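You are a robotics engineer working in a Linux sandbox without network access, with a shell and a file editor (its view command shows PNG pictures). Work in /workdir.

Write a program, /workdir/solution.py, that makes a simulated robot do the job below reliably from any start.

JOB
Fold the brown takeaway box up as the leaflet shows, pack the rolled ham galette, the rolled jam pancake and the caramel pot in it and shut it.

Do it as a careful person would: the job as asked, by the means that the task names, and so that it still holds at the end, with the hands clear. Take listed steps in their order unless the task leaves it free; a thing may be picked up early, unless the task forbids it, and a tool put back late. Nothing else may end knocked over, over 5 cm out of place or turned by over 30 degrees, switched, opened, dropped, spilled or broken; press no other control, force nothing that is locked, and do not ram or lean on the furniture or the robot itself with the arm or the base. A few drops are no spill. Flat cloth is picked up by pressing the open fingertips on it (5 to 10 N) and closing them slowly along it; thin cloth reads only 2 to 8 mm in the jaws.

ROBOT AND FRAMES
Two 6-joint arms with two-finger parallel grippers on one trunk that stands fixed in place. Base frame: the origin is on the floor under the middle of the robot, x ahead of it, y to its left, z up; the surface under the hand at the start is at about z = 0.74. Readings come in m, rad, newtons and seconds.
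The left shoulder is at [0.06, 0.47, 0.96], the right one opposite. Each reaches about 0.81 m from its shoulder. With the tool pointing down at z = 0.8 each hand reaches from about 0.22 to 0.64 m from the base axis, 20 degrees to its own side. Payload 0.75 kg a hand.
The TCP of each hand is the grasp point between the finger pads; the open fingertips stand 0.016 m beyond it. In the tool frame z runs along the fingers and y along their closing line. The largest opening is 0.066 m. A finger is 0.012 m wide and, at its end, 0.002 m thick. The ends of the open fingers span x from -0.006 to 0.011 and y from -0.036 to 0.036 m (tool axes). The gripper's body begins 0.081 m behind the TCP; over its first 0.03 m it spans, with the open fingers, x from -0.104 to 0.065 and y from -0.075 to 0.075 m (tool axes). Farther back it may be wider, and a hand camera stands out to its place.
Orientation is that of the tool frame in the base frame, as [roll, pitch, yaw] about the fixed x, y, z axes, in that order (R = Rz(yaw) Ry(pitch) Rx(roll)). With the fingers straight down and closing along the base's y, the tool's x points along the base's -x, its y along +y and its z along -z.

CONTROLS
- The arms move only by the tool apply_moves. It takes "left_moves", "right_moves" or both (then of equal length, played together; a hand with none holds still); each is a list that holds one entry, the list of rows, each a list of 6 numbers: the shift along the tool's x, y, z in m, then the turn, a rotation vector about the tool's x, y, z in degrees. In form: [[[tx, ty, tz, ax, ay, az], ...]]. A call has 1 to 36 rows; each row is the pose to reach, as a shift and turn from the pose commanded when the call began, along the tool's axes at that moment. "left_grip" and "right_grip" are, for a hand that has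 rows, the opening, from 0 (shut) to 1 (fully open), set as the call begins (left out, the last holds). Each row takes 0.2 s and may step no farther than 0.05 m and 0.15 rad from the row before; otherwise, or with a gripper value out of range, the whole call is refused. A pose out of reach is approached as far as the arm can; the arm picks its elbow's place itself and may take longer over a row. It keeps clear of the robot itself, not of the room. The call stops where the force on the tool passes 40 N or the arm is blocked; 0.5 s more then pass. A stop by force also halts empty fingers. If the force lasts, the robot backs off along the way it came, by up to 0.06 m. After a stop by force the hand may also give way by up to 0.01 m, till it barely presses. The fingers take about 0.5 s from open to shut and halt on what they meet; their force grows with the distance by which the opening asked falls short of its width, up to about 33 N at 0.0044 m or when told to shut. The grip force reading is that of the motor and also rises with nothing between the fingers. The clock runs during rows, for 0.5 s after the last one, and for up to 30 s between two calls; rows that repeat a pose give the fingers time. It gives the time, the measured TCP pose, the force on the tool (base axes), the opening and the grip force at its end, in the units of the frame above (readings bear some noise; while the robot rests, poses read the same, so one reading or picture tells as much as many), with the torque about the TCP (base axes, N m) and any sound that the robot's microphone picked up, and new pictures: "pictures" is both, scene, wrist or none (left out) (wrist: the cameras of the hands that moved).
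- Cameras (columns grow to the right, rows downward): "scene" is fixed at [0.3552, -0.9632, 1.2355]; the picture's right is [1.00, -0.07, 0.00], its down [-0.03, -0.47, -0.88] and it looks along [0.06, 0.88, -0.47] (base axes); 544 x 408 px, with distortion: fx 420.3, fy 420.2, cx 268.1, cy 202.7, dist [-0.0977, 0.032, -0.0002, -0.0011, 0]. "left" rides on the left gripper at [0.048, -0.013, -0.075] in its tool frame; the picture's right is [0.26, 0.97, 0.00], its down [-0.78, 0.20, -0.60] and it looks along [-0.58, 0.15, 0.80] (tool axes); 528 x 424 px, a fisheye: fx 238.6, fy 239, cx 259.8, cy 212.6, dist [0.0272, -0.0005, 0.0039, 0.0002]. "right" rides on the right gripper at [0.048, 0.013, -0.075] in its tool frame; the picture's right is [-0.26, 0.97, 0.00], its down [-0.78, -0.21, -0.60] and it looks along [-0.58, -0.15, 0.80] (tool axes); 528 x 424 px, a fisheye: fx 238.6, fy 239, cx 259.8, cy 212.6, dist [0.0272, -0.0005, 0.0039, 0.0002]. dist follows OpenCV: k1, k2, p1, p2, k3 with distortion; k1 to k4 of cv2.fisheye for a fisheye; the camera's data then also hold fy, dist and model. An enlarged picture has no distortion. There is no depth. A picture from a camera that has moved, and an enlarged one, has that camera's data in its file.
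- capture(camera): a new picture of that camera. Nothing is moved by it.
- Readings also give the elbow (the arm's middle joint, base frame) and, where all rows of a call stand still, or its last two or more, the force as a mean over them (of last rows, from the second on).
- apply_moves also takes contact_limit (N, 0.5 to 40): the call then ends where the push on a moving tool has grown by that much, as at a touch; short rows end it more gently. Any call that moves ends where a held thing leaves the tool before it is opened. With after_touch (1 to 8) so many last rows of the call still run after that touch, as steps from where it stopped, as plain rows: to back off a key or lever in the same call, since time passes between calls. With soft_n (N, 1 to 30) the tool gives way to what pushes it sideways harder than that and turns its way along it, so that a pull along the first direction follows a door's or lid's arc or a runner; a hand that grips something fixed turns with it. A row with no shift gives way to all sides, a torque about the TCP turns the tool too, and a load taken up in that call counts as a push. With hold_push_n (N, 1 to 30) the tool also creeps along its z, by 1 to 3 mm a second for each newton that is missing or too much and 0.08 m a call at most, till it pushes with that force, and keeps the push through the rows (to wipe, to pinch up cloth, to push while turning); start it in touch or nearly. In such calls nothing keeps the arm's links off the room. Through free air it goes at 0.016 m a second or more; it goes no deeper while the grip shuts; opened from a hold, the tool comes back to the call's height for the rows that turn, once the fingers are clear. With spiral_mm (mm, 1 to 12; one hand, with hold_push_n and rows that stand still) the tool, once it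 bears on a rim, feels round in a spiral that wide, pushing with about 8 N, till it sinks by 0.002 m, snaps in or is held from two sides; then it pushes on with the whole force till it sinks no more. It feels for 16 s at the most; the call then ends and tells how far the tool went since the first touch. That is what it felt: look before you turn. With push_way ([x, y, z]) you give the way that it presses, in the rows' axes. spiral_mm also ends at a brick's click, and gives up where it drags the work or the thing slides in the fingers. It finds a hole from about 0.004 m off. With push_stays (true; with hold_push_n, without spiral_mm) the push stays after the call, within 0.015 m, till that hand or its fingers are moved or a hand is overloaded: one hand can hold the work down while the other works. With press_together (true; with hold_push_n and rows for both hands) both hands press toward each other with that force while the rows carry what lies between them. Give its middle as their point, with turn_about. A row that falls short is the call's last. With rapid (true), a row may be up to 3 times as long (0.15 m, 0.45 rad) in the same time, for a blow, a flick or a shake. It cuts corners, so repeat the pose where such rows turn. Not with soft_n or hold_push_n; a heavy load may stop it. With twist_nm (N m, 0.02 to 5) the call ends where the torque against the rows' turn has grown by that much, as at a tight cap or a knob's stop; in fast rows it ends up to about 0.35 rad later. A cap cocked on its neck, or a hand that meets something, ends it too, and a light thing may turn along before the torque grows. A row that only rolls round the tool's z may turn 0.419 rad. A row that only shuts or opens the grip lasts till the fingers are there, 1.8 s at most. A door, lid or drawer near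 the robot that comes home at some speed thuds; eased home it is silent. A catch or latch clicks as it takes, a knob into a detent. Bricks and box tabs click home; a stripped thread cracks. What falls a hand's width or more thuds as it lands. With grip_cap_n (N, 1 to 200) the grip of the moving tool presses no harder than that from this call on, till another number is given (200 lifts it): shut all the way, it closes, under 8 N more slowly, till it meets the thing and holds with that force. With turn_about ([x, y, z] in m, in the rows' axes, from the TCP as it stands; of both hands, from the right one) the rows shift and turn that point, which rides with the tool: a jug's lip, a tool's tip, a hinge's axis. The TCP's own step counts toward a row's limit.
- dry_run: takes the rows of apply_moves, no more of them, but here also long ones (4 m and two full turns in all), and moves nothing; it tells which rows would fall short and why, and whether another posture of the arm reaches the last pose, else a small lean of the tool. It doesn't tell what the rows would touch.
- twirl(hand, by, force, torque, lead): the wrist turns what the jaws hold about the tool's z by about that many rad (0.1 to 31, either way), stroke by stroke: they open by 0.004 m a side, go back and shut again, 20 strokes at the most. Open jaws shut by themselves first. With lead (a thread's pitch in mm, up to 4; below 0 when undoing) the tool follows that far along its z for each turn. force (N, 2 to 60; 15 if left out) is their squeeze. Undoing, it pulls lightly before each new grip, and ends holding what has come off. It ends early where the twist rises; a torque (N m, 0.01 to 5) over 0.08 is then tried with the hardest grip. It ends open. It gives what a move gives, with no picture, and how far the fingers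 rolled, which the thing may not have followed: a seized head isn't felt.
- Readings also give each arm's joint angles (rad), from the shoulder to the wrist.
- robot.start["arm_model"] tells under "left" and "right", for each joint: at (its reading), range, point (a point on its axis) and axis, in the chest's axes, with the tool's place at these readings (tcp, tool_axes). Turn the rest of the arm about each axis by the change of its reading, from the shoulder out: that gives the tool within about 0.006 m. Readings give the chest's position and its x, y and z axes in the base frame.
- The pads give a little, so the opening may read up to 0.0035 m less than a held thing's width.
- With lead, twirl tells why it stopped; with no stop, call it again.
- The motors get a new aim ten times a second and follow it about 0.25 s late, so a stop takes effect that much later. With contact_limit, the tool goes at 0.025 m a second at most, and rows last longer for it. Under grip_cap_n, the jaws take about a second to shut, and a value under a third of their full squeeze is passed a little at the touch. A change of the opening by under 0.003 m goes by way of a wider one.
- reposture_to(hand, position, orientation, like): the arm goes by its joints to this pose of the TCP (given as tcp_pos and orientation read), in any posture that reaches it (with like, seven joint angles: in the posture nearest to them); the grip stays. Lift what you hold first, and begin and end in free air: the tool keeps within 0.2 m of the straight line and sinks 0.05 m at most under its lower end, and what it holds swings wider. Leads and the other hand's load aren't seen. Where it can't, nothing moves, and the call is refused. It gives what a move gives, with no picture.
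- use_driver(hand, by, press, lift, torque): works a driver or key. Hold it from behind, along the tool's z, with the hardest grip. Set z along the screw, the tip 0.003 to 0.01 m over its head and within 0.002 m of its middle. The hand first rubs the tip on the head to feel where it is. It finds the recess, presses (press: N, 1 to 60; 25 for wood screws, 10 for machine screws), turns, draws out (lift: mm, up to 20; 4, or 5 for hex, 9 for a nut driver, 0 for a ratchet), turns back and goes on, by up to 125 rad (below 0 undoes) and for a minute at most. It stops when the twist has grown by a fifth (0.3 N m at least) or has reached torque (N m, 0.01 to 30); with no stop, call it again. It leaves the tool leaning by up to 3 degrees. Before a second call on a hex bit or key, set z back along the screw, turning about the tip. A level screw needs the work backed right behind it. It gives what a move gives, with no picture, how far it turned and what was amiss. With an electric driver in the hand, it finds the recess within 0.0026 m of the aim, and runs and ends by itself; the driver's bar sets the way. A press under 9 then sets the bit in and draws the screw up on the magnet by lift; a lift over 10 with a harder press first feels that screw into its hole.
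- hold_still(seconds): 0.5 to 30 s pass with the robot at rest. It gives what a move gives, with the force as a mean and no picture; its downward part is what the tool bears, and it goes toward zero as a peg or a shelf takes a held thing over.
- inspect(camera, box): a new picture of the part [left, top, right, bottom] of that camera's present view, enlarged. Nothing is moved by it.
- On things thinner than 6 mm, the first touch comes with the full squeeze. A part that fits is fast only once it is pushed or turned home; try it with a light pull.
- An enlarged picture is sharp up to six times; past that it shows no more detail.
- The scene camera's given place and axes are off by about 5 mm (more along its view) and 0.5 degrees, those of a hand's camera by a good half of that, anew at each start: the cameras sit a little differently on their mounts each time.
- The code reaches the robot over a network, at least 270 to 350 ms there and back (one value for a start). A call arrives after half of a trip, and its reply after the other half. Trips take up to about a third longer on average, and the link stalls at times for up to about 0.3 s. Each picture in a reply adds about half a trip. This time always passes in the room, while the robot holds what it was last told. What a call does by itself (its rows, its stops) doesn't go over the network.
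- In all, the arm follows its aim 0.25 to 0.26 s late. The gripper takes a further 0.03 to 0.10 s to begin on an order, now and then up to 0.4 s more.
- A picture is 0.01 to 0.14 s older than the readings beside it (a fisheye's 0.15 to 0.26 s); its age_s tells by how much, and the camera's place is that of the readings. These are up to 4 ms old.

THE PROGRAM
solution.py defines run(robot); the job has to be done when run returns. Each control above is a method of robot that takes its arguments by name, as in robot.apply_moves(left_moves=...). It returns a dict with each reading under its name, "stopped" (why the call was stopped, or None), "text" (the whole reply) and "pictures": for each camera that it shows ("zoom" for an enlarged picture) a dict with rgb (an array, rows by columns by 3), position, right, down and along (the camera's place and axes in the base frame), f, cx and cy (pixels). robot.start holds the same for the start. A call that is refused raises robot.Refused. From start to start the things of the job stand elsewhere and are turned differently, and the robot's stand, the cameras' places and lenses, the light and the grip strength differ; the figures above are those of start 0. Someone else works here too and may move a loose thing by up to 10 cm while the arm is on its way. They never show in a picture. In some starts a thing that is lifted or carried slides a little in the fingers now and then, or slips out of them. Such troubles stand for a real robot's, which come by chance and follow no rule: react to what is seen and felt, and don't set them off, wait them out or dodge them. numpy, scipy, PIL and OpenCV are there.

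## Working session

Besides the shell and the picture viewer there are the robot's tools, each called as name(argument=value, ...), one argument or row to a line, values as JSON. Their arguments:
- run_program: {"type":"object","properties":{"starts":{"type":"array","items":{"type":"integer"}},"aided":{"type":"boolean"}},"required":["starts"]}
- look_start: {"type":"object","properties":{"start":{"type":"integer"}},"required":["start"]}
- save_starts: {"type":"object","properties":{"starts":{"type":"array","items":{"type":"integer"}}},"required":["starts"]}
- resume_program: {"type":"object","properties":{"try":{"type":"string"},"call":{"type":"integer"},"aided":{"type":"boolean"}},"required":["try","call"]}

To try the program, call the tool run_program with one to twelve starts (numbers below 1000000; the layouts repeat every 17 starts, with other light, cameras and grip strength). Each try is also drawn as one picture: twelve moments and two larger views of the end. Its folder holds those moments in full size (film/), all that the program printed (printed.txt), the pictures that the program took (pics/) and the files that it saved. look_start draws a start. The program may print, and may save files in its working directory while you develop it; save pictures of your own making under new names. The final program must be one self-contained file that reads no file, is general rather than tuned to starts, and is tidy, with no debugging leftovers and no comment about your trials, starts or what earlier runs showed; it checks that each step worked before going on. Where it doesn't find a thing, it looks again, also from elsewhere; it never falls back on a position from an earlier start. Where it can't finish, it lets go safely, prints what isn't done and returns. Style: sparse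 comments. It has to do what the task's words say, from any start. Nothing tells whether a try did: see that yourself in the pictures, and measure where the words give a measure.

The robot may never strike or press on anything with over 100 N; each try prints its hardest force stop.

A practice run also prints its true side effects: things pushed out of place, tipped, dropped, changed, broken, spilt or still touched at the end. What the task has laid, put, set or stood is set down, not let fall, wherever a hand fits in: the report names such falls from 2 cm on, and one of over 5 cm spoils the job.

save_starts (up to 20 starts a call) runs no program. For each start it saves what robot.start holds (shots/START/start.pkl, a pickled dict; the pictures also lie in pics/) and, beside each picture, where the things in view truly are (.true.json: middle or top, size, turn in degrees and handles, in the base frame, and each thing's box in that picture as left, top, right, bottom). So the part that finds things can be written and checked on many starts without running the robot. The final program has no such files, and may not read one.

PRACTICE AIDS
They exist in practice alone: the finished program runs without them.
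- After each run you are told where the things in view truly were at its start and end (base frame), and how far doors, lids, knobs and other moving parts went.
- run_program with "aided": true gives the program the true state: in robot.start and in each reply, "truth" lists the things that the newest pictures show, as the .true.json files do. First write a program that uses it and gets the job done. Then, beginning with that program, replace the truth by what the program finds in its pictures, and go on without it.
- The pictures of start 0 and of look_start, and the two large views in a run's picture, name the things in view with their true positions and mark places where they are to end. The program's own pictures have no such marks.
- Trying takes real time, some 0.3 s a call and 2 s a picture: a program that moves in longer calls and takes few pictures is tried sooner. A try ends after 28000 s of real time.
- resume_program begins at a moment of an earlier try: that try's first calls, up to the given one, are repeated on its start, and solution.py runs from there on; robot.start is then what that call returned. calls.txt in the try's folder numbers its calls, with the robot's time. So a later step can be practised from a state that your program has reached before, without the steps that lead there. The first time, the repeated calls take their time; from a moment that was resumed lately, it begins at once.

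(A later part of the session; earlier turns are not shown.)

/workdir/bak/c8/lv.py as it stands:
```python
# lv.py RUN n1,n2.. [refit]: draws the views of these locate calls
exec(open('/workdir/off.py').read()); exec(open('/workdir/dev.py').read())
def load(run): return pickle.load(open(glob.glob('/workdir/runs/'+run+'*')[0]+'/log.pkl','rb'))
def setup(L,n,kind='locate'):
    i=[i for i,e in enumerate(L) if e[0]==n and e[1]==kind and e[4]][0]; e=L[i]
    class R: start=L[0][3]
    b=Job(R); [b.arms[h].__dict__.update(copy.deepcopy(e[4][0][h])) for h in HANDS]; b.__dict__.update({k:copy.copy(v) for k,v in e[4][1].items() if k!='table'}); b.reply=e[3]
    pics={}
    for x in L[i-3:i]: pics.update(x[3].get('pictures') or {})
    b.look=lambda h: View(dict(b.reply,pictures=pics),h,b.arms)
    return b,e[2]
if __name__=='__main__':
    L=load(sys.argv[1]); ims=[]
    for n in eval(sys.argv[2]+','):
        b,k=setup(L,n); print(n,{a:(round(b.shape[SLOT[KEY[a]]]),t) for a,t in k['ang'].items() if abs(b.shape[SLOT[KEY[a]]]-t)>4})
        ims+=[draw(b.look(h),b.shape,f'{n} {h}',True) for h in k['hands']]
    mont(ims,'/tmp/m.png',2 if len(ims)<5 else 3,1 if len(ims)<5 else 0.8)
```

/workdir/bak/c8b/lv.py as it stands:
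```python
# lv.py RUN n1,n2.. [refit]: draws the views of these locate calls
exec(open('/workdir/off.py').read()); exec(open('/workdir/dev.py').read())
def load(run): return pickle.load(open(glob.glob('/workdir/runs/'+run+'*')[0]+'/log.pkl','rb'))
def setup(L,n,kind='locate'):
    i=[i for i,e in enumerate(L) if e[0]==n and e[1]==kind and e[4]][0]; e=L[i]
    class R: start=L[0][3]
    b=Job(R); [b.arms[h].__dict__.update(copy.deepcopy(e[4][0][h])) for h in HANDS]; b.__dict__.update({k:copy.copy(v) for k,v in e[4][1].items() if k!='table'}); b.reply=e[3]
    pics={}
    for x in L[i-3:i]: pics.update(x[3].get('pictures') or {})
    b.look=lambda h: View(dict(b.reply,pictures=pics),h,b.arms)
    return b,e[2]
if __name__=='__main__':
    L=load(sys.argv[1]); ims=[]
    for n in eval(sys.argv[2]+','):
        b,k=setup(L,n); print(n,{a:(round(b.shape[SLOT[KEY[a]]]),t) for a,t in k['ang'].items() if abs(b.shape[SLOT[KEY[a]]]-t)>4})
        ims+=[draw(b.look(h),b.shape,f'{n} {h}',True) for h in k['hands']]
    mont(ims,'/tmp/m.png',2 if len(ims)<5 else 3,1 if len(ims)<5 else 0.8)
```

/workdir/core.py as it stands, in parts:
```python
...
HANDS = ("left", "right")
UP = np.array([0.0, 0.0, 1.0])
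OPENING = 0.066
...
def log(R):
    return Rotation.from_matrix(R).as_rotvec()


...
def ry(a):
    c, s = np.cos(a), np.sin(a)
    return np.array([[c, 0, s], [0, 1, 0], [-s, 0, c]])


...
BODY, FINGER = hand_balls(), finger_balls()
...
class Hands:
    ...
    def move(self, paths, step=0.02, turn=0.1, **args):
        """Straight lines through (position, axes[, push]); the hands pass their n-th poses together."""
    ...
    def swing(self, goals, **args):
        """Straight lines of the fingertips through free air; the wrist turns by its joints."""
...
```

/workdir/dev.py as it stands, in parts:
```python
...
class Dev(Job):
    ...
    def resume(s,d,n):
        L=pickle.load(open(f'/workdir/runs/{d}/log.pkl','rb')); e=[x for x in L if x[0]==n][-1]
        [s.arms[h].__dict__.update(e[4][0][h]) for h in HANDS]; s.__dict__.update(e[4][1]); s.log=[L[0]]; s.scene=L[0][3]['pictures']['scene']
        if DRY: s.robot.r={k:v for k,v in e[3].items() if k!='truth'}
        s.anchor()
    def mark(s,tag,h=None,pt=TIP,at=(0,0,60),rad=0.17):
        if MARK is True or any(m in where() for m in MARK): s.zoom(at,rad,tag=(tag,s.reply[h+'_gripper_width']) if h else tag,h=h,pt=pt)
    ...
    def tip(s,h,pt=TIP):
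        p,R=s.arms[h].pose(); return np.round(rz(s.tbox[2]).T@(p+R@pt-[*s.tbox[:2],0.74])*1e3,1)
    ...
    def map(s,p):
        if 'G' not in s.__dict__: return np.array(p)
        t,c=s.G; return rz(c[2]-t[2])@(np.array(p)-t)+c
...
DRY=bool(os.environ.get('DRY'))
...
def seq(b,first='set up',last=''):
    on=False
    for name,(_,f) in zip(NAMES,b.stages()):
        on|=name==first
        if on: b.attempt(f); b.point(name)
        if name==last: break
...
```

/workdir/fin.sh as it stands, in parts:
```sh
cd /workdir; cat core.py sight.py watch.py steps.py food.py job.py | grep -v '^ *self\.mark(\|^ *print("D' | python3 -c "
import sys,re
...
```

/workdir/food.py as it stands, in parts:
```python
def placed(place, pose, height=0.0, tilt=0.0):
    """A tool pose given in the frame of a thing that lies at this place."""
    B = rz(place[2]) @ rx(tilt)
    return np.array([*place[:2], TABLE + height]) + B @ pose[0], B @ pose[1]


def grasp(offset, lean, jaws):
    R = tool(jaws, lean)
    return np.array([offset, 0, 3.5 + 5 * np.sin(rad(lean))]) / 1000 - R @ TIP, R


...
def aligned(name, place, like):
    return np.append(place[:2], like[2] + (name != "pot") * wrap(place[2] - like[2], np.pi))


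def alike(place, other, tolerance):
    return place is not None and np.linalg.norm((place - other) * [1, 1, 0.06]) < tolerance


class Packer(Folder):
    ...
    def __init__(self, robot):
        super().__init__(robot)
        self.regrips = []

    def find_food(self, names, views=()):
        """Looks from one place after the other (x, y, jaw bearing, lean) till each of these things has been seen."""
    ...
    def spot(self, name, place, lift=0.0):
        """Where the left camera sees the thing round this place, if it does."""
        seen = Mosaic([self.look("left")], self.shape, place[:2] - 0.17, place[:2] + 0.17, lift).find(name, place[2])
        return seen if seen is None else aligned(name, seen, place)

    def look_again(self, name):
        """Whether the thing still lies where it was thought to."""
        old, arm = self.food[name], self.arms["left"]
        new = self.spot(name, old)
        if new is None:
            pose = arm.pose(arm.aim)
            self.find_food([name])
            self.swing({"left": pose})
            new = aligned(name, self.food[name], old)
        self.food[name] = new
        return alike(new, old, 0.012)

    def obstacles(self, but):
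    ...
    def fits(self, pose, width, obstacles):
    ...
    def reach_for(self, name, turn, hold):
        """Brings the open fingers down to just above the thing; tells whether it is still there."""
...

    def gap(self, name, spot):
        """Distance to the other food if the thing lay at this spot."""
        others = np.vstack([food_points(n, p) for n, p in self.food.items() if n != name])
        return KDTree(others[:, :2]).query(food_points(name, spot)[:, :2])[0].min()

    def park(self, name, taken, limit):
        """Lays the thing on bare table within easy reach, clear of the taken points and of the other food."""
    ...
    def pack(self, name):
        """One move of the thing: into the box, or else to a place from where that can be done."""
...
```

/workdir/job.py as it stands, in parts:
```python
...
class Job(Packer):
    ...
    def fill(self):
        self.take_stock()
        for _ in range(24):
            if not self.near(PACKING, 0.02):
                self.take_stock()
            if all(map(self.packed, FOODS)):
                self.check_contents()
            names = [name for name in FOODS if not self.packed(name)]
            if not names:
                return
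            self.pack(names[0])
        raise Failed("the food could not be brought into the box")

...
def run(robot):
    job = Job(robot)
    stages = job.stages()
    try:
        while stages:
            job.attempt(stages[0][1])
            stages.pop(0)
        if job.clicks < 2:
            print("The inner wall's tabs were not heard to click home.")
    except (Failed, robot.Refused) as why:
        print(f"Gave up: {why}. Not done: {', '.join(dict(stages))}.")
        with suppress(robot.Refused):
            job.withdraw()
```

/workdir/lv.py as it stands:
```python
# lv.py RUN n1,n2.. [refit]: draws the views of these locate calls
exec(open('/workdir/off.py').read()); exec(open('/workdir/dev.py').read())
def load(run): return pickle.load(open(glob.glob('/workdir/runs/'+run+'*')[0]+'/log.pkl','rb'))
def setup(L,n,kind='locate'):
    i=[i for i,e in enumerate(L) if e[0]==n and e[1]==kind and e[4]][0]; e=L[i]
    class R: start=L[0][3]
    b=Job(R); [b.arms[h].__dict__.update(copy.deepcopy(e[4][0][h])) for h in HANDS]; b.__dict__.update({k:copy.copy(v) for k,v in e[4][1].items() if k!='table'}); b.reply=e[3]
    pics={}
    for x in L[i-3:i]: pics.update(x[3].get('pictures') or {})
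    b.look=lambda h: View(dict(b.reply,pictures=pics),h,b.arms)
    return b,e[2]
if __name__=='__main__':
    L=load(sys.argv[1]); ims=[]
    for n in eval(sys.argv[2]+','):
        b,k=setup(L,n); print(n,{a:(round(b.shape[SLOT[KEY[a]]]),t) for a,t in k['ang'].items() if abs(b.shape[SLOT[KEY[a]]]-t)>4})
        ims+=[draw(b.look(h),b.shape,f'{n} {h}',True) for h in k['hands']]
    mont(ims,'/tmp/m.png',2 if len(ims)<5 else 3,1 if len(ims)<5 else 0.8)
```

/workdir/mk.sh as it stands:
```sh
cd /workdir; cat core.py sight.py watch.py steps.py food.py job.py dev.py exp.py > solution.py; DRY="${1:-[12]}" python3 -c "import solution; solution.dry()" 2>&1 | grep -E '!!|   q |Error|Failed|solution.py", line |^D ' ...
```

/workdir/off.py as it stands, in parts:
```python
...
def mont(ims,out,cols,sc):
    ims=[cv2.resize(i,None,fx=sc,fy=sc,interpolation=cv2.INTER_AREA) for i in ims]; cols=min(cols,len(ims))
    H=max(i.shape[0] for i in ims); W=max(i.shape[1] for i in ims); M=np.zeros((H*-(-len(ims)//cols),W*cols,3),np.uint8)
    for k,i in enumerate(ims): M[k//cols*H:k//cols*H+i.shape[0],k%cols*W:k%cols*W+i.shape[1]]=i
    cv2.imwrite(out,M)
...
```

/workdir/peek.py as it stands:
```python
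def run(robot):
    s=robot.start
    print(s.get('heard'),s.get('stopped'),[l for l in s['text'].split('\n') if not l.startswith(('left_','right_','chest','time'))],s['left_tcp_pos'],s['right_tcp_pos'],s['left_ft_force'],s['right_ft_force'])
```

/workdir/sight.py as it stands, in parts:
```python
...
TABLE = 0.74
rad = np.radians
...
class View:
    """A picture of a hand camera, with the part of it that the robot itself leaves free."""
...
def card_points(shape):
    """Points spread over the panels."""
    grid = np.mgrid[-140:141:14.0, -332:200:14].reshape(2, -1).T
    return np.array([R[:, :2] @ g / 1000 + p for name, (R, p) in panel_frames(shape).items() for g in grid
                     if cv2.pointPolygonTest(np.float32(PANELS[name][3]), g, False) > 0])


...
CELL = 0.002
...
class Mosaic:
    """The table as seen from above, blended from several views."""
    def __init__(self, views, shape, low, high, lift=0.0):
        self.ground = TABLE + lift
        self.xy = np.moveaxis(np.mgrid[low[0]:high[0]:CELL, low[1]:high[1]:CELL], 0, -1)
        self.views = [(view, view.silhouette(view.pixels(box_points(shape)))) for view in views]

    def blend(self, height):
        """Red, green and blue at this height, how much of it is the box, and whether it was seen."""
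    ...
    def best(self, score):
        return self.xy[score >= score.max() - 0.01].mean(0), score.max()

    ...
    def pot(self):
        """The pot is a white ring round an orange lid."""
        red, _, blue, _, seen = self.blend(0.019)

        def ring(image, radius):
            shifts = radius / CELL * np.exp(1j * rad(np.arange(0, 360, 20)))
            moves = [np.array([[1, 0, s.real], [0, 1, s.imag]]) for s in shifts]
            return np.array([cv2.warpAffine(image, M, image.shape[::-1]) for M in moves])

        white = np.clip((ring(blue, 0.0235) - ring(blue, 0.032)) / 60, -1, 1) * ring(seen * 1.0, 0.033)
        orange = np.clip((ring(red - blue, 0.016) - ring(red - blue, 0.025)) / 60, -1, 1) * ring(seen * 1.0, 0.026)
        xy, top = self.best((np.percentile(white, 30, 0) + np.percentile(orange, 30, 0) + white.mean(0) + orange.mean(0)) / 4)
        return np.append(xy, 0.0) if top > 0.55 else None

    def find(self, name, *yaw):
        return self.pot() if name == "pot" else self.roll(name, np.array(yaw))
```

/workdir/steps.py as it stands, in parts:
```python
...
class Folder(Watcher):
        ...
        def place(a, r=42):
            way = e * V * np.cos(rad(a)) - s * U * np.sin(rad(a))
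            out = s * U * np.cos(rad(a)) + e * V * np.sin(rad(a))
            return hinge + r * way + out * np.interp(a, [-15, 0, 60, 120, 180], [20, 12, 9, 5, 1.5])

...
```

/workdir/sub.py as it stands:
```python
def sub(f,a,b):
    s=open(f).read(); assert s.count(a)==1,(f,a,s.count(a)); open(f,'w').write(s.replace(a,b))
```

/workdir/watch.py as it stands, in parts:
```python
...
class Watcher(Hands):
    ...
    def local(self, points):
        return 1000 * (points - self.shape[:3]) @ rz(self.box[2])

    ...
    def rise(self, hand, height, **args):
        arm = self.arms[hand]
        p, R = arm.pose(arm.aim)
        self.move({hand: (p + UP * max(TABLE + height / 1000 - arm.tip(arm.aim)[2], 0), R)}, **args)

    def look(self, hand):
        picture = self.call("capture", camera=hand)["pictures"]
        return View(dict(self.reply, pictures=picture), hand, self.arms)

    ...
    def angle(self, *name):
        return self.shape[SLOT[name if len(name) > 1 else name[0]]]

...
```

```bash
cd /workdir && cat off.py; cat > pm.py <<'E'
exec(open('lv.py').read().split("if __name__")[0])
def views(run,lo=0,hi=9999):
    L=load(run); out=[]
    class R: start=L[0][3]
    rep=None
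    for x in L[1:]:
        if 'left_tcp_pos' in x[3]: rep=x[3]
        if x[1]=='capture' and x[2].get('camera')=='left' and lo<=x[0]<=hi and x[4]:
            b=Job(R); [b.arms[h].__dict__.update(copy.deepcopy(x[4][0][h])) for h in HANDS]; b.__dict__.update(x[4][1])
            out.append((x[0],x[5],b,View(dict(rep,pictures=x[3]['pictures']),'left',b.arms)))
    return out
if __name__=='__main__':
    ims=[]
    for n,w,b,v in views('087_start57',393):
        t=np.array(b.tfood['pot'][:2]); m=Mosaic([v],b.shape,t-0.06,t+0.06); R,G,B,box,seen=m.blend(0.019)
        im=cv2.resize(np.dstack([B,G,R]).clip(0,255).astype(np.uint8),None,fx=3,fy=3); cv2.putText(im,'%d t%d'%(n,b.tfood['pot'][4]),(3,12),0,0.4,(0,255,255),1); ims.append(im)
        print(n,w,np.round((v.p-[*t,TABLE])*1e3),R[30,30].round(),G[30,30].round(),B[30,30].round())
    mont(ims,'/tmp/m.png',6,1)
E
python3 pm.py
```

```text
import pickle,time,glob,json,sys
for f in 'core sight watch steps food job'.split(): exec(open(f'/workdir/{f}.py').read())
np.set_printoptions(precision=3,suppress=True,linewidth=170,legacy='1.25')
def mont(ims,out,cols,sc):
    ims=[cv2.resize(i,None,fx=sc,fy=sc,interpolation=cv2.INTER_AREA) for i in ims]; cols=min(cols,len(ims))
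    H=max(i.shape[0] for i in ims); W=max(i.shape[1] for i in ims); M=np.zeros((H*-(-len(ims)//cols),W*cols,3),np.uint8)
    for k,i in enumerate(ims): M[k//cols*H:k//cols*H+i.shape[0],k%cols*W:k%cols*W+i.shape[1]]=i
    cv2.imwrite(out,M)
def draw(v,shape=None,tag='',all_=False):
    im=v.lens['rgb'][:,:,::-1].copy()
    cv2.drawContours(im,cv2.findContours(v.free.astype(np.uint8),cv2.RETR_LIST,cv2.CHAIN_APPROX_NONE)[0],-1,(255,120,0),1)
    if shape is not None:
        P=box_points(shape); idx,n,e,f=v.edges(P,3); uv=v.pixels(P[idx])
        if all_:
            for u in v.pixels(P[:,1]): cv2.circle(im,tuple(int(x) for x in np.round(u)),0,(255,0,255),-1)
        for u,ee,nn,ff in zip(uv,e,n,f): cv2.circle(im,tuple(int(x) for x in np.round(u)),1,(0,255,0) if ff and abs((u-ee)@nn)<1.5 else (0,0,255),-1)
    cv2.putText(im,str(tag),(3,20),0,0.6,(0,255,255),2)
    return im
def mkview(r,h,arms):
    for k,a in arms.items(): a.q=a.ik(*read_pose(r,k))
    return View(r,h,arms)
396 spot/spot [ -5.  12. 190.] 257.0 255.0 165.0
398 spot/spot [ -5.  12. 131.] 258.0 226.0 116.0
402 spot/spot [ -3.   9. 116.] 252.0 237.0 167.0
409 spot/spot [ -44. -107.  211.] 257.0 159.0 57.0
412 find_food/find_food [-207.    2.  290.] 258.0 161.0 69.0
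416 find_food/find_food [ 78.  21. 304.] 257.0 174.0 100.0
420 spot/spot [  0.  11. 193.] 257.0 175.0 94.0
424 find_food/find_food [-207.    3.  290.] 257.0 160.0 69.0
428 find_food/find_food [ 79.  21. 305.] 258.0 178.0 102.0
431 spot/spot [ -3.  11. 128.] 217.0 127.0 68.0
433 spot/spot [ -1.  12. 193.] 258.0 170.0 91.0
437 find_food/find_food [-207.    2.  290.] 256.0 171.0 73.0
441 find_food/find_food [ 78.  22. 306.] 258.0 178.0 104.0
445 find_food/find_food [-207. -199.  291.] 0.0 0.0 0.0
448 find_food/find_food [-33. 134. 290.] 258.0 172.0 69.0
451 find_food/find_food [-203.   77.  290.] 258.0 168.0 84.0
454 find_food/find_food [ -59. -103.  300.] 257.0 153.0 55.0
458 find_food/find_food [-108. -154.  291.] 257.0 154.0 55.0
```

View /tmp/m.png

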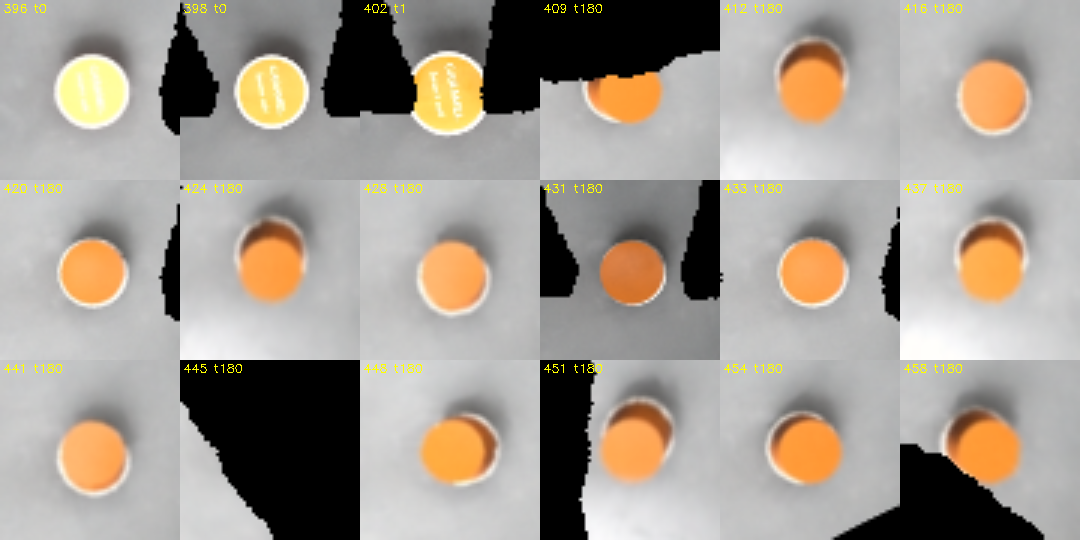

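```bash
cd /workdir && ls -la runs/*/log.pkl | awk '{print $5/1e6, $9}' | tail -70 | tr '\n' ';'; nproc; free -g | head -2
```

```text
6.98511 runs/063_start12/log.pkl;7.07317 runs/064_start12/log.pkl;31.7459 runs/065_start12/log.pkl;12.643 runs/066_start12/log.pkl;90.5199 runs/067_start12/log.pkl;57.586 runs/067_start3/log.pkl;101.167 runs/067_start6/log.pkl;51.5547 runs/067_start9/log.pkl;94.5515 runs/068_start18/log.pkl;94.5772 runs/068_start22/log.pkl;52.7054 runs/068_start26/log.pkl;83.4697 runs/068_start31/log.pkl;96.3061 runs/068_start37/log.pkl;93.0039 runs/068_start42/log.pkl;30.0556 runs/068_start45/log.pkl;94.292 runs/068_start50/log.pkl;8.04687 runs/069_start31/log.pkl;2.01531 runs/070_start17/log.pkl;2.01527 runs/070_start19/log.pkl;2.01532 runs/070_start21/log.pkl;2.01526 runs/070_start24/log.pkl;2.01526 runs/070_start26/log.pkl;2.01527 runs/070_start27/log.pkl;2.01532 runs/070_start30/log.pkl;2.01527 runs/070_start31/log.pkl;2.01527 runs/070_start32/log.pkl;2.01527 runs/070_start45/log.pkl;34.4766 runs/071_start19/log.pkl;34.3233 runs/071_start24/log.pkl;39.4638 runs/071_start27/log.pkl;37.562 runs/071_start32/log.pkl;31.8528 runs/072_start27/log.pkl;48.3236 runs/073_start27/log.pkl;95.4855 runs/074_start19/log.pkl;99.1048 runs/074_start24/log.pkl;94.0601 runs/074_start27/log.pkl;92.9542 runs/074_start30/log.pkl;94.0226 runs/074_start31/log.pkl;93.5621 runs/074_start32/log.pkl;94.4106 runs/074_start33/log.pkl;93.9265 runs/074_start35/log.pkl;91.0621 runs/074_start39/log.pkl;94.2758 runs/074_start45/log.pkl;94.2942 runs/075_start51/log.pkl;113.728 runs/075_start54/log.pkl;93.8288 runs/075_start55/log.pkl;19.7926 runs/075_start57/log.pkl;95.3942 runs/075_start59/log.pkl;98.2774 runs/075_start60/log.pkl;98.9919 runs/075_start63/log.pkl;96.266 runs/075_start65/log.pkl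;74.4868 runs/076_start54/log.pkl;104.68 runs/076_start57/log.pkl;104.368 runs/076_start68/log.pkl;98.4599 runs/076_start70/log.pkl;79.5245 runs/076_start71/log.pkl;92.3344 runs/076_start72/log.pkl;95.0962 runs/076_start74/log.pkl;92.0844 runs/076_start75/log.pkl;91.5213 runs/076_start78/log.pkl;96.8704 runs/076_start79/log.pkl;29.9039 runs/077_start57/log.pkl;12.6029 runs/078_start57/log.pkl;41.8801 runs/079_start57/log.pkl;63.1971 runs/083_start40123/log.pkl;53.7023 runs/083_start860001/log.pkl;71.9572 runs/083_start94/log.pkl;11.7481 runs/085_start860001/log.pkl;14.7846 runs/086_start94/log.pkl;28.7338 runs/087_start57/log.pkl;2
               total        used        free      shared  buff/cache   available
Mem:               3           0           2           0           0           3
```

```bash
cd /workdir && cat > pm2.py <<'E'
exec(open('pm.py').read().split("if __name__=='__main__':\n    ims=[]\n    for n,w")[0])
out=[]
for run in sorted(glob.glob('runs/07[456]_*/log.pkl'))+['runs/087_start57/log.pkl']:
    r=run.split('/')[1]
    for n,w,b,v in views(r):
        if not ('spot' in w or 'find_food' in w or 'look_again' in w): continue
        m=Mosaic([v],b.shape,(0.16,-0.3),(0.84,0.56)); R,G,B,box,seen=m.blend(0.019)
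        out.append((r,n,np.array(b.tfood['pot']),v.p,np.dstack([R,G,B,box,seen]).astype(np.float16)))
pickle.dump(out,open('/tmp/pots.pkl','wb')); print(len(out))
E
time python3 pm2.py
```

```text
406
real	0m36.319s
user	0m34.283s
sys	0m2.555s
```

```bash
cd /workdir && cat > pm3.py <<'E'
exec(open('off.py').read())
D=pickle.load(open('/tmp/pots.pkl','rb'))
xy=np.moveaxis(np.mgrid[0.16:0.84:CELL,-0.3:0.56:CELL],0,-1)
def ring(image, radius):
    shifts = radius / CELL * np.exp(1j * rad(np.arange(0, 360, 20)))
    moves = [np.array([[1, 0, s.real], [0, 1, s.imag]]) for s in shifts]
    return np.array([cv2.warpAffine(image, M, image.shape[::-1]) for M in moves])
rows=[]
for r,n,t,p,L in D:
    red,green,blue,box,seen=np.moveaxis(L.astype(np.float32),-1,0)
    step=lambda im,a,b: np.clip((ring(im,a)-ring(im,b))/60,-1,1)*ring(seen,b+0.001)
    sc=lambda s:(np.percentile(s,30,0)+s.mean(0))/2
    lid=(sc(step(blue,0.0235,0.032))+sc(step(red-blue,0.016,0.025)))/2
    car=np.minimum(red-green,green-blue)
    disc=sc(step(np.clip(car-30,0,None)*2,0.015,0.03))
    d=np.linalg.norm(xy-t[:2],axis=2); c=d<0.013
    hue=np.median((red-green)[c]/((red-blue)[c]+1))
    rows.append((r,n,t[4],seen[d<0.033].mean(),np.linalg.norm(p-t[:3]),lid[d<0.012].max(),lid[d>0.04].max(),disc[d<0.012].max(),disc[d>0.04].max(),hue,t[2]-0.749,np.median(red[c])))
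pickle.dump(rows,open('/tmp/rows.pkl','wb'))
A=np.array([x[2:] for x in rows]); up=(A[:,0]<10)&(A[:,1]>0.9)&(abs(A[:,8])<0.006); dn=A[:,0]>170
print('n',up.sum(),dn.sum())
print('upright lid',np.percentile(A[up,3],[0,2,10,50]),'disc',np.percentile(A[up,5],[0,10,50,90,100]),'hue',np.percentile(A[up,7],[0,10,50,90,98,100]))
print('false lid',np.sort(A[:,4])[-5:],'false disc',np.sort(A[:,6])[-8:])
for x in rows:
    if x[2]>170 or x[8]>0.35 or (x[2]<10 and x[3]>0.9 and abs(x[10])<0.006 and (x[5]<0.6 or x[9]>0.4)): print(x[0],x[1],np.round(x[2:],2))
E
time python3 pm3.py
```

```text
n 264 15
upright lid [-0.006  0.269  0.702  0.967] disc [-0.008  0.     0.457  0.993  1.   ] hue [-0.267  0.061  0.306  0.445  0.724  1.167]
false lid [0.492 0.492 0.493 0.493 0.501] false disc [0.257 0.28  0.287 0.29  0.29  0.298 0.328 0.338]
074_start24 415 [  0.     1.     0.21   0.97   0.32   0.99   0.11   0.42   0.   240.12]
074_start27 351 [  0.     1.     0.38   0.43   0.32   0.     0.33   0.51   0.   244.  ]
074_start30 337 [ 0.    1.    0.39  0.02  0.35  0.    0.1   0.41  0.   41.66]
074_start30 352 [  0.     1.     0.39   0.1    0.35   0.     0.34   1.17   0.   253.75]
074_start31 351 [  0.     1.     0.39   0.36   0.43   0.     0.18   0.27   0.   254.88]
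074_start32 43 [  0.     1.     0.28   0.45   0.24   0.     0.08  -0.06   0.   254.56]
074_start32 352 [  0.     1.     0.44   0.38   0.39   0.     0.21   0.24   0.   243.  ]
074_start33 347 [  0.     0.92   0.42   0.53   0.34   0.23   0.16   0.3    0.   256.5 ]
074_start33 381 [  0.     1.     0.2    0.98   0.32   1.     0.14   0.43   0.   253.56]
074_start39 355 [  0.     1.     0.21   0.94   0.34   1.     0.06   0.45   0.   224.88]
074_start39 358 [  0.     1.     0.21   0.94   0.34   1.     0.07   0.44   0.   230.81]
074_start39 359 [  0.     1.     0.21   0.94   0.35   1.     0.07   0.45   0.   232.5 ]
074_start39 360 [  0.     1.     0.21   0.94   0.36   1.     0.07   0.44   0.   235.81]
074_start45 56 [  0.     1.     0.21   1.     0.45   1.     0.08   0.44   0.   239.88]
074_start45 370 [  0.     1.     0.19   1.     0.16   1.     0.05   0.45   0.   220.56]
075_start51 29 [  0.     0.98   0.28   0.89   0.32   0.98   0.08   0.44   0.   234.25]
075_start51 32 [  0.     1.     0.18   0.99   0.39   0.95   0.07   0.41   0.   250.88]
075_start51 336 [  0.     0.98   0.39   0.48   0.38   0.     0.14  -0.11   0.   252.  ]
075_start51 351 [  0.     1.     0.39   0.5    0.3    0.     0.17  -0.06   0.   251.75]
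075_start51 366 [  0.     1.     0.19   0.57   0.34   0.11   0.18  -0.1    0.   251.88]
075_start51 369 [  0.     1.     0.19   0.47   0.33  -0.01   0.24   0.01   0.   251.88]
075_start51 370 [  0.     1.     0.19   0.55   0.33   0.09   0.19  -0.27   0.   251.88]
075_start51 371 [  0.     1.     0.19   0.55   0.33   0.09   0.19  -0.25   0.   251.88]
075_start54 56 [  0.     1.     0.21   1.     0.21   1.     0.03   0.44   0.   212.38]
075_start54 379 [  0.     1.     0.29   0.76   0.36   0.97   0.02   0.45   0.   201.75]
075_start54 386 [  0.     1.     0.31   0.81   0.32   0.99   0.03   0.45   0.   212.38]
075_start54 389 [  0.     1.     0.31   0.82   0.35   0.99   0.02   0.45   0.   215.5 ]
075_start54 404 [  0.     1.     0.19   1.     0.12   1.     0.05   0.46   0.   202.12]
075_start59 344 [  0.     1.     0.2    0.96   0.43   0.99   0.14   0.43   0.   265.25]
075_start60 333 [  0.     0.99   0.32   0.81   0.25   1.     0.2    0.41   0.   244.88]
075_start60 375 [  0.     1.     0.18   0.96   0.45   1.     0.12   0.43   0.   260.25]
075_start60 378 [  0.     1.     0.18   0.96   0.45   1.     0.12   0.43   0.   260.75]
075_start63 32 [  0.     1.     0.18   1.     0.5    1.     0.02   0.45   0.   185.5 ]
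075_start63 42 [  0.     1.     0.2    1.     0.46   1.     0.03   0.44   0.   193.25]
075_start63 351 [  0.     0.94   0.29   0.86   0.44   0.95   0.11   0.47   0.   218.5 ]
075_start63 363 [  0.     1.     0.36   0.75   0.35   0.62   0.02   0.51   0.   212.62]
075_start63 378 [  0.     1.     0.37   0.73   0.28   1.     0.04   0.47   0.   208.  ]
075_start63 382 [  0.     1.     0.19   1.     0.14   1.     0.05   0.46   0.   187.38]
075_start63 394 [  0.     1.     0.2    0.98   0.26   0.98   0.02   0.46   0.   184.31]
075_start63 397 [  0.     1.     0.2    0.98   0.27   0.98   0.02   0.46   0.   184.81]
075_start63 398 [  0.     1.     0.2    0.98   0.27   0.98   0.03   0.46   0.   187.31]
075_start63 399 [  0.     1.     0.2    0.98   0.28   1.     0.05   0.46   0.   207.38]
075_start65 32 [  0.     1.     0.19   1.     0.19   0.99   0.06   0.43   0.   245.75]
075_start65 42 [  0.     1.     0.19   1.     0.37   1.     0.04   0.41   0.   229.88]
075_start65 52 [  0.     1.     0.21   1.     0.46   1.     0.06   0.41   0.   236.5 ]
075_start65 346 [ 0.    1.    0.38 -0.01  0.39  0.    0.1   0.37  0.   38.38]
075_start65 349 [  0.     1.     0.22   1.     0.47   1.     0.06   0.45   0.   237.38]
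075_start65 364 [  0.     1.     0.18   1.     0.15   0.99   0.04   0.43   0.   248.38]
076_start54 56 [  0.     1.     0.2    1.     0.13   1.     0.02   0.45   0.   193.62]
076_start68 340 [  0.     0.93   0.39   0.15   0.37   0.     0.12   0.87   0.   234.12]
076_start68 355 [  0.     1.     0.39   0.18   0.18   0.     0.22   0.76   0.   234.38]
076_start68 358 [  0.     1.     0.17   0.38   0.14   0.     0.07   0.8    0.   234.25]
076_start68 382 [  0.     1.     0.19   0.35   0.25   0.     0.17   0.71   0.   221.88]
076_start68 397 [  0.     1.     0.18   0.29   0.24   0.     0.2    0.73   0.   229.88]
076_start68 398 [  0.     1.     0.18   0.26   0.25   0.     0.21   0.82   0.   234.25]
076_start68 411 [  0.     1.     0.18   0.33   0.27   0.     0.18   0.72   0.   221.62]
076_start78 338 [  0.     1.     0.37   0.6    0.28   0.19   0.16   0.44   0.   261.25]
076_start78 341 [  0.     1.     0.17   0.99   0.1    1.     0.07   0.45   0.   260.75]
076_start78 353 [  0.     1.     0.19   0.89   0.39   0.83   0.16   0.42   0.   264.  ]
076_start78 356 [  0.     1.     0.19   0.9    0.39   0.9    0.15   0.43   0.   264.  ]
076_start79 56 [  0.     1.     0.19   1.     0.23   0.99   0.02   0.42   0.   236.38]
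076_start79 66 [  0.     1.     0.21   1.     0.27   0.99   0.05   0.42   0.   250.75]
076_start79 355 [  0.     1.     0.27   0.96   0.33   0.95   0.13   0.4    0.   260.5 ]
076_start79 374 [  0.     1.     0.19   1.     0.23   0.99   0.08   0.41   0.   260.5 ]
076_start79 386 [  0.     1.     0.21   0.97   0.3    1.     0.07   0.43   0.   242.5 ]
076_start79 389 [  0.     1.     0.21   0.97   0.32   0.99   0.15   0.41   0.   261.  ]
076_start79 390 [  0.     1.     0.21   0.97   0.31   1.     0.07   0.43   0.   244.5 ]
076_start79 391 [  0.     1.     0.21   0.97   0.32   1.     0.13   0.43   0.   258.75]
087_start57 392 [  0.     0.98   0.35   0.51   0.36   0.     0.19   0.05   0.   257.25]
087_start57 409 [180.     0.71   0.23   0.27   0.22   0.86   0.15   0.49   0.   257.5 ]
087_start57 412 [180.     1.     0.35   0.39   0.34   1.     0.12   0.51   0.   257.5 ]
087_start57 416 [180.     1.     0.31   0.56   0.17   1.     0.13   0.53   0.   257.5 ]
087_start57 420 [180.     1.     0.18   0.54   0.15   1.     0.06   0.5    0.   257.5 ]
087_start57 424 [180.     1.     0.35   0.38   0.33   1.     0.11   0.52   0.   257.5 ]
087_start57 428 [180.     1.     0.31   0.56   0.18   1.     0.15   0.51   0.   257.38]
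087_start57 431 [180.     1.     0.12   0.43   0.05   1.     0.     0.6    0.   213.12]
087_start57 433 [180.     1.     0.18   0.52   0.16   1.     0.05   0.53   0.   257.5 ]
087_start57 437 [180.     1.     0.35   0.37   0.37   1.     0.14   0.46   0.   257.5 ]
087_start57 441 [180.     1.     0.31   0.48   0.17   1.     0.15   0.51   0.   257.5 ]
087_start57 445 [180.     0.     0.4    0.     0.27   0.     0.23   0.     0.     0.  ]
087_start57 448 [180.     1.     0.31   0.34   0.23   1.     0.29   0.45   0.   257.5 ]
087_start57 451 [180.     0.97   0.35   0.39   0.28   1.     0.17   0.52   0.   257.5 ]
087_start57 454 [180.     1.     0.31   0.27   0.35   1.     0.24   0.51   0.   257.5 ]
087_start57 458 [180.     0.89   0.34   0.37   0.15   0.89   0.09   0.51   0.   257.5 ]/workdir/pm3.py:17: RuntimeWarning: divide by zero encountered in divide
  hue=np.median((red-green)[c]/((red-blue)[c]+1))

real	0m56.630s
user	1m9.340s
sys	0m8.623s
```

```bash
cd /workdir && mkdir -p bak/c11 && cp core.py sight.py watch.py steps.py food.py job.py dev.py bak/c11/ && cat sub.py && cat > /tmp/e.py <<'E'
import sys; sys.path.insert(0,'/workdir')
from sub import sub
sub('sight.py','''        """The pot is a white ring round an orange lid."""
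        red, _, blue, _, seen = self.blend(0.019)
''','''        """The pot is a white ring round an amber lid; upside down it is a plain orange disc."""
        red, green, blue, _, seen = self.blend(0.019)
''')
sub('sight.py','''        white = np.clip((ring(blue, 0.0235) - ring(blue, 0.032)) / 60, -1, 1) * ring(seen * 1.0, 0.033)
        orange = np.clip((ring(red - blue, 0.016) - ring(red - blue, 0.025)) / 60, -1, 1) * ring(seen * 1.0, 0.026)
        xy, top = self.best((np.percentile(white, 30, 0) + np.percentile(orange, 30, 0) + white.mean(0) + orange.mean(0)) / 4)
''','''        def contrast(image, inner, outer):
            step = np.clip((ring(image, inner) - ring(image, outer)) / 60, -1, 1) * ring(seen * 1.0, outer + 0.001)
            return (np.percentile(step, 30, 0) + step.mean(0)) / 2

        lid = (contrast(blue, 0.0235, 0.032) + contrast(red - blue, 0.016, 0.025)) / 2
        disc = contrast(2 * np.minimum(red - green, green - blue).clip(30), 0.015, 0.03)
        self.upturned = disc.max() - lid.max() > 0.36
        xy, top = self.best(disc if self.upturned else lid)
''')
sub('sight.py','''        self.ground = TABLE + lift
''','''        self.ground, self.upturned = TABLE + lift, False
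''')
sub('food.py','''        self.regrips = []
''','''        self.regrips = []
        self.upturned = False
''')
sub('food.py','''        seen = Mosaic([self.look("left")], self.shape, place[:2] - 0.17, place[:2] + 0.17, lift).find(name, place[2])
        return seen if seen is None else aligned(name, seen, place)
''','''        mosaic = Mosaic([self.look("left")], self.shape, place[:2] - 0.17, place[:2] + 0.17, lift)
        seen = mosaic.find(name, place[2])
        if seen is None:
            return None
        if name == "pot" and not lift:
            self.upturned = mosaic.upturned
        return aligned(name, seen, place)
''')
sub('food.py','''        """Whether the thing still lies where it was thought to."""
        old, arm = self.food[name], self.arms["left"]
''','''        """Whether the thing still lies where and as it was thought to."""
        old, upturned, arm = self.food[name], self.upturned, self.arms["left"]
''')
sub('food.py','''        return alike(new, old, 0.012)
''','''        return alike(new, old, 0.012) and upturned == self.upturned
''')
sub('food.py','''    def gap(self, name, spot):
''','''    def right_pot(self):
        """Swings the upturned pot onto its edge and rolls it over on the table; it pivots between the pads."""
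        h, obstacles, middle, hold = "left", self.obstacles("pot"), 0.009 * UP, grasp(-4, 44, 90)
        stroke = (0, 0, 0), (0, 0, 25), (33, 0, 25), (66, 0, 25), (99, 0, 25), (99, 0, 10), (99, -32, 9)
        holds = [(ry(-rad(a)) @ (hold[0] - middle) + middle + np.array([u, 0, z]) / 1000, ry(-rad(a)) @ hold[1])
                 for a, u, z in stroke]
        path = lambda turn: [placed(self.food["pot"] + [0, 0, turn], pose) for pose in holds]
        turns = [turn for turn in rad(range(0, 360, 15)) if all(self.fits(pose, OPENING, obstacles) for pose in path(turn))]
        if not turns:
            return self.park("pot", KDTree(np.vstack([obstacles.data[:, :2] + d for d in product((0, 0.06), repeat=2)])), 0.5)
        turn = min(turns, key=lambda turn: sum(map(self.stretch, path(turn))))
        if self.reach_for("pot", turn, hold) and self.upturned:
            poses = path(turn)
            self.move({h: poses[0]}, step=0.008)
            self.move({h: poses[0]}, grip={h: 0}, grip_cap_n=6, wait=7)
            self.mark("gripped", h)
            self.move({h: poses[1:-1]}, step=0.006)
            self.mark("edge", h)
            self.move({h: poses[-1]}, step=0.004)
            self.mark("rolled", h)
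            self.move({h: poses[-1]}, grip={h: OPENING}, grip_cap_n=200, wait=2)
            self.rise(h, 95)
            self.swing({h: placed(self.food["pot"] + [0, 0, turn], hold, 0.09)}, wait=1)
            self.look_again("pot")

    def gap(self, name, spot):
''')
E
python3 /tmp/e.py && cat > t10.py <<'E'
exec(open('pm.py').read().split("if __name__=='__main__':\n    ims=[]\n    for n,w")[0])
n,w,b,v=views('087_start57',420,420)[0]
print(b.box,b.food)
middle,hold=0.009*UP,grasp(-4,44,90)
stroke = (0, 0, 0), (0, 0, 25), (33, 0, 25), (66, 0, 25), (99, 0, 25), (99, 0, 10), (99, -32, 9)
holds = [(ry(-rad(a)) @ (hold[0] - middle) + middle + np.array([u, 0, z]) / 1000, ry(-rad(a)) @ hold[1]) for a, u, z in stroke]
for p,R in holds: print(((BODY[:,:3]@R.T+p)[:,2]-BODY[:,3]).min().round(4),((FINGER[:,:3]@R.T+p)[:,2]-FINGER[:,3]).min().round(4))
ob=b.obstacles('pot')
ys=np.arange(0.44,0.05,-0.03); print('   ',*['%2d'%round(y*100) for y in ys])
for x in np.arange(0.64,0.24,-0.03):
    print('%2d:'%round(x*100),*['%2d'%sum(all(b.fits(placed(np.array([x,y,t]),h),OPENING,ob) for h in holds) for t in rad(range(0,360,15))) for y in ys])
E
python3 t10.py
```

```text
def sub(f,a,b):
    s=open(f).read(); assert s.count(a)==1,(f,a,s.count(a)); open(f,'w').write(s.replace(a,b))
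[ 0.3655 -0.0455  0.0083] {'galette': array([ 0.4199, -0.0545,  1.7804]), 'pancake': array([ 0.3201, -0.0397,  1.6232]), 'pot': array([0.528 , 0.23  , 3.1499])}
0.015 0.0054
0.04 0.0304
0.1174 0.0328
0.0846 0.0309
0.0297 0.0272
0.0147 0.0122
0.0137 0.0112
    44 41 38 35 32 29 26 23 20 17 14 11  8  5
64:  0  0  0  0  0  0  0  0  0  0  0  0  0  0
61:  0  0  0  0  0  0  0  0  0  0  0  0  0  0
58:  2  2  2  1  0  0  0  0  0  0  0  0  0  0
55:  5  6  4  4  4  2  2  0  0  0  0  0  0  0
52:  9  8  7  8  6  6  4  3  0  0  0  0  0  0
49: 13 13 13 10 10  8  7  4  3  1  0  0  0  0
46: 14 14 13 14 13 12 10  8  5  2  0  0  0  0
43: 16 15 16 14 14 13 14 12  7  3  0  0  0  0
40: 16 17 16 17 16 15 15 14 10  5  2  0  0  0
37: 15 16 15 15 15 15 14 11  7  4  1  0  0  0
34: 11 11 11 10 10  9  9  9  5  1  1  0  0  0
31:  8  7  7  7  7  7  6  6  4  1  1  0  0  0
28:  2  2  2  1  1  1  1  1  1  0  0  0  0  0
25:  0  0  0  0  0  0  0  0  0  0  0  0  0  0
```

```bash
cd /workdir && cat > /tmp/e.py <<'E'
import sys; sys.path.insert(0,'/workdir')
from sub import sub
sub('food.py','''KDTree(np.vstack([obstacles.data[:, :2] + d for d in product((0, 0.06), repeat=2)])), 0.5)''','''KDTree(card_points(self.shape)[:, :2] + [0, 0.11]), 0.5)''')
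sub('job.py','''        for _ in range(24):
''','''        for move in range(24):
''')
sub('job.py','''            if not names:
                return
            self.pack(names[0])
''','''            if self.upturned and set(names) <= {"pot"} and move < 14:
                self.right_pot()
            elif names:
                self.pack(names[0])
            else:
                return
''')
sub('job.py','''            print("The inner wall's tabs were not heard to click home.")
''','''            print("The inner wall's tabs were not heard to click home.")
        if job.upturned:
            print("The pot could not be turned upright.")
''')
E
python3 /tmp/e.py; cat > exp.py <<'E'
MARK=('right_pot',)
def go(b):
    b.resume('087_start57',408)
    m=b.mark; b.mark=lambda tag,h=None,*a,**k: m(tag,h,at=b.local(b.arms['left'].tip()),rad=0.07)
    if DRY: b.food['pot']=np.array([0.528,0.23,0]); b.upturned=True; b.right_pot(); return
    seq(b,'fill'); print("D lid",b.angle("back"),b.angle("lid"),b.clicks)
E
sh mk.sh "[6]"; sed -n '/^ *40[5-9]/p' runs/087_start57/calls.txt
```

```text
D start 6
  !! 415 right_pot {'ltable': 11}
  !! 416 right_pot {'ltable': 11}
  !! 417 right_pot {'ltable': 11}
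  !! 418 right_pot {'ltable': 10, 'lroom': 22}
  !! 419 right_pot {'ltable': 10, 'lroom': 22}
  !! 421 right_pot {'lroom': -49}
     q left [-0.59  1.25  0.2   0.21  2.   -1.62]
D time 958
405 912.2 s reposture_to
406 913.9 s apply_moves
407 914.9 s apply_moves
408 916.1 s apply_moves
409 916.5 s capture
```

```bash
cd /workdir && cat > /tmp/e.py <<'E'
import sys; sys.path.insert(0,'/workdir')
from sub import sub
s=open('food.py').read(); a=s.index('    def right_pot'); b=s.index('    def gap(')
s=s[:a]+'''    def right_pot(self):
        """Swings the upturned pot onto its edge and rolls it over on the table; it pivots between the pads."""
        h, obstacles, middle, hold = "left", self.obstacles("pot"), 0.009 * UP, grasp(-4, 44, 90)
        stroke = (0, 0, 0), (0, 0, 25), (50, 0, 25), (99, 0, 25), (99, 0, 10), (99, -32, 9), (70, -32, 55), (0, 0, 90)
        holds = [(ry(-rad(tilt)) @ (hold[0] - middle) + middle + np.array([u, 0, z]) / 1000, ry(-rad(tilt)) @ hold[1])
                 for tilt, u, z in stroke]
        path = lambda turn: [placed(self.food["pot"] + [0, 0, turn], pose) for pose in holds]
        turns = [turn for turn in rad(range(0, 360, 15)) if all(self.fits(pose, OPENING, obstacles) for pose in path(turn))]
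        if not turns:
            return self.park("pot", KDTree(card_points(self.shape)[:, :2] + [0, 0.11]), 0.5)
        turn = min(turns, key=lambda turn: max(map(self.stretch, path(turn))))
        if self.reach_for("pot", turn, hold) and self.upturned:
            take, *roll, end, up, above = path(turn)
            self.move({h: take}, step=0.008)
            self.move({h: take}, grip={h: 0}, grip_cap_n=6, wait=7)
            self.mark("gripped", h)
            self.move({h: roll}, step=0.005)
            self.mark("edge", h)
            self.move({h: end}, step=0.005)
            self.mark("rolled", h)
            self.move({h: end}, grip={h: OPENING}, grip_cap_n=200, wait=2)
            self.mark("open", h)
            self.move({h: [up, above]}, wait=1)
            self.look_again("pot")

'''+s[b:]
open('food.py','w').write(s)
E
python3 /tmp/e.py; sh mk.sh "[6]"
```

```text
D start 6
  !! 415 right_pot {'ltable': 11}
  !! 416 right_pot {'ltable': 11}
  !! 417 right_pot {'ltable': 11}
  !! 418 right_pot {'ltable': 10, 'lroom': 22}
  !! 419 right_pot {'ltable': 10, 'lroom': 22}
D time 953
```

resume_program(
  try="087_start57",
  call=408,
  aided=true,
)

```text
start 57: the program ran to its end; ended at 1084 s after 77 calls; force stops 0; side effects: none; picture: runs/088_start57/film.png
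truly, at the start (base frame, m): brown takeaway box middle [0.387, -0.067, 0.741], turned -161.0 degrees; rolled ham galette middle [0.697, 0.179, 0.752], turned -130.0 degrees; brown takeaway box inside top [0.387, -0.069, 0.743], turned -161.0 degrees; rolled jam pancake middle [0.376, 0.236, 0.752], turned -68.0 degrees; caramel pot middle [0.525, 0.143, 0.749], turned 11.0 degrees; brown takeaway box right side middle [0.273, -0.107, 0.741], turned to 0.0 degrees (shut 90.0, open 0.0); brown takeaway box front wall middle [0.35, 0.038, 0.741], turned to -0.0 degrees (shut 90.0, open 0.0); brown takeaway box back wall middle [0.423, -0.172, 0.741], turned to -0.0 degrees (shut 90.0, open 0.0); brown takeaway box right front ear middle [0.237, -0.003, 0.741], turned to -0.0 degrees (shut 90.0, open 0.0); brown takeaway box right back ear middle [0.309, -0.211, 0.741], turned to 0.0 degrees (shut 90.0, open 0.0); brown takeaway box wall top middle [0.34, 0.066, 0.741], turned to -0.0 degrees (shut 90.0, open 0.0); brown takeaway box left side middle [0.501, -0.027, 0.741], turned to 0.0 degrees (shut 90.0, open 0.0); brown takeaway box inner wall middle [0.331, 0.094, 0.741], turned to -0.0 degrees (shut 90.0, open 0.0); brown takeaway box left front ear middle [0.464, 0.077, 0.741], turned to -0.0 degrees (shut 90.0, open 0.0); brown takeaway box left back ear middle [0.537, -0.131, 0.741], turned to 0.0 degrees (shut 90.0, open 0.0); brown takeaway box lid middle [0.458, -0.271, 0.741], turned to 0.0 degrees (shut 90.0, open 0.0)
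truly, at the end (base frame, m): brown takeaway box middle [0.382, -0.035, 0.741], turned -180.0 degrees; brown takeaway box wall top middle [0.382, 0.046, 0.795], turned to 87.5 degrees (shut 90.0, open 0.0); brown takeaway box right front ear middle [0.317, 0.046, 0.768], turned to 89.6 degrees (shut 90.0, open 0.0); brown takeaway box right lid wing middle [0.294, -0.038, 0.771], turned to 92.8 degrees (shut 90.0, open 0.0); brown takeaway box lid middle [0.382, -0.04, 0.792], turned to 92.1 degrees (shut 90.0, open 0.0); brown takeaway box right side middle [0.288, -0.035, 0.768], turned to 89.5 degrees (shut 90.0, open 0.0); brown takeaway box inner wall middle [0.382, 0.043, 0.769], turned to 92.9 degrees (shut 90.0, open 0.0); brown takeaway box lid flap middle [0.382, 0.039, 0.767], turned to 86.7 degrees (shut 90.0, open 0.0); brown takeaway box front wall middle [0.382, 0.049, 0.768], turned to 89.5 degrees (shut 90.0, open 0.0); brown takeaway box right back ear middle [0.318, -0.116, 0.768], turned to 89.6 degrees (shut 90.0, open 0.0); brown takeaway box back wall middle [0.382, -0.119, 0.768], turned to 90.0 degrees (shut 90.0, open 0.0); brown takeaway box left side middle [0.477, -0.035, 0.768], turned to 89.5 degrees (shut 90.0, open 0.0); box leaflet middle [0.742, -0.185, 0.873], turned -96.0 degrees
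truly, parts that move: brown takeaway box right side turns from 90 (shut) to 0 (open) degrees: 0 at the start, 0 to 89.5 on the way, 89.5 at the end; brown takeaway box front wall turns from 90 (shut) to 0 (open) degrees: -0 at the start, -0 to 90.5 on the way, 89.5 at the end; brown takeaway box back wall turns from 90 (shut) to 0 (open) degrees: -0 at the start, -0 to 90.5 on the way, 90 at the end; brown takeaway box right front ear turns from 90 (shut) to 0 (open) degrees: -0 at the start, -0 to 89.6 on the way, 89.6 at the end; brown takeaway box right back ear turns from 90 (shut) to 0 (open) degrees: 0 at the start, 0 to 90.1 on the way, 89.6 at the end; brown takeaway box wall top turns from 90 (shut) to 0 (open) degrees: -0 at the start, -0 to 90.8 on the way, 87.5 at the end; brown takeaway box left side turns from 90 (shut) to 0 (open) degrees: 0 at the start, 0 to 89.5 on the way, 89.5 at the end; brown takeaway box inner wall turns from 90 (shut) to 0 (open) degrees: -0 at the start, -0 to 93 on the way, 92.9 at the end
```

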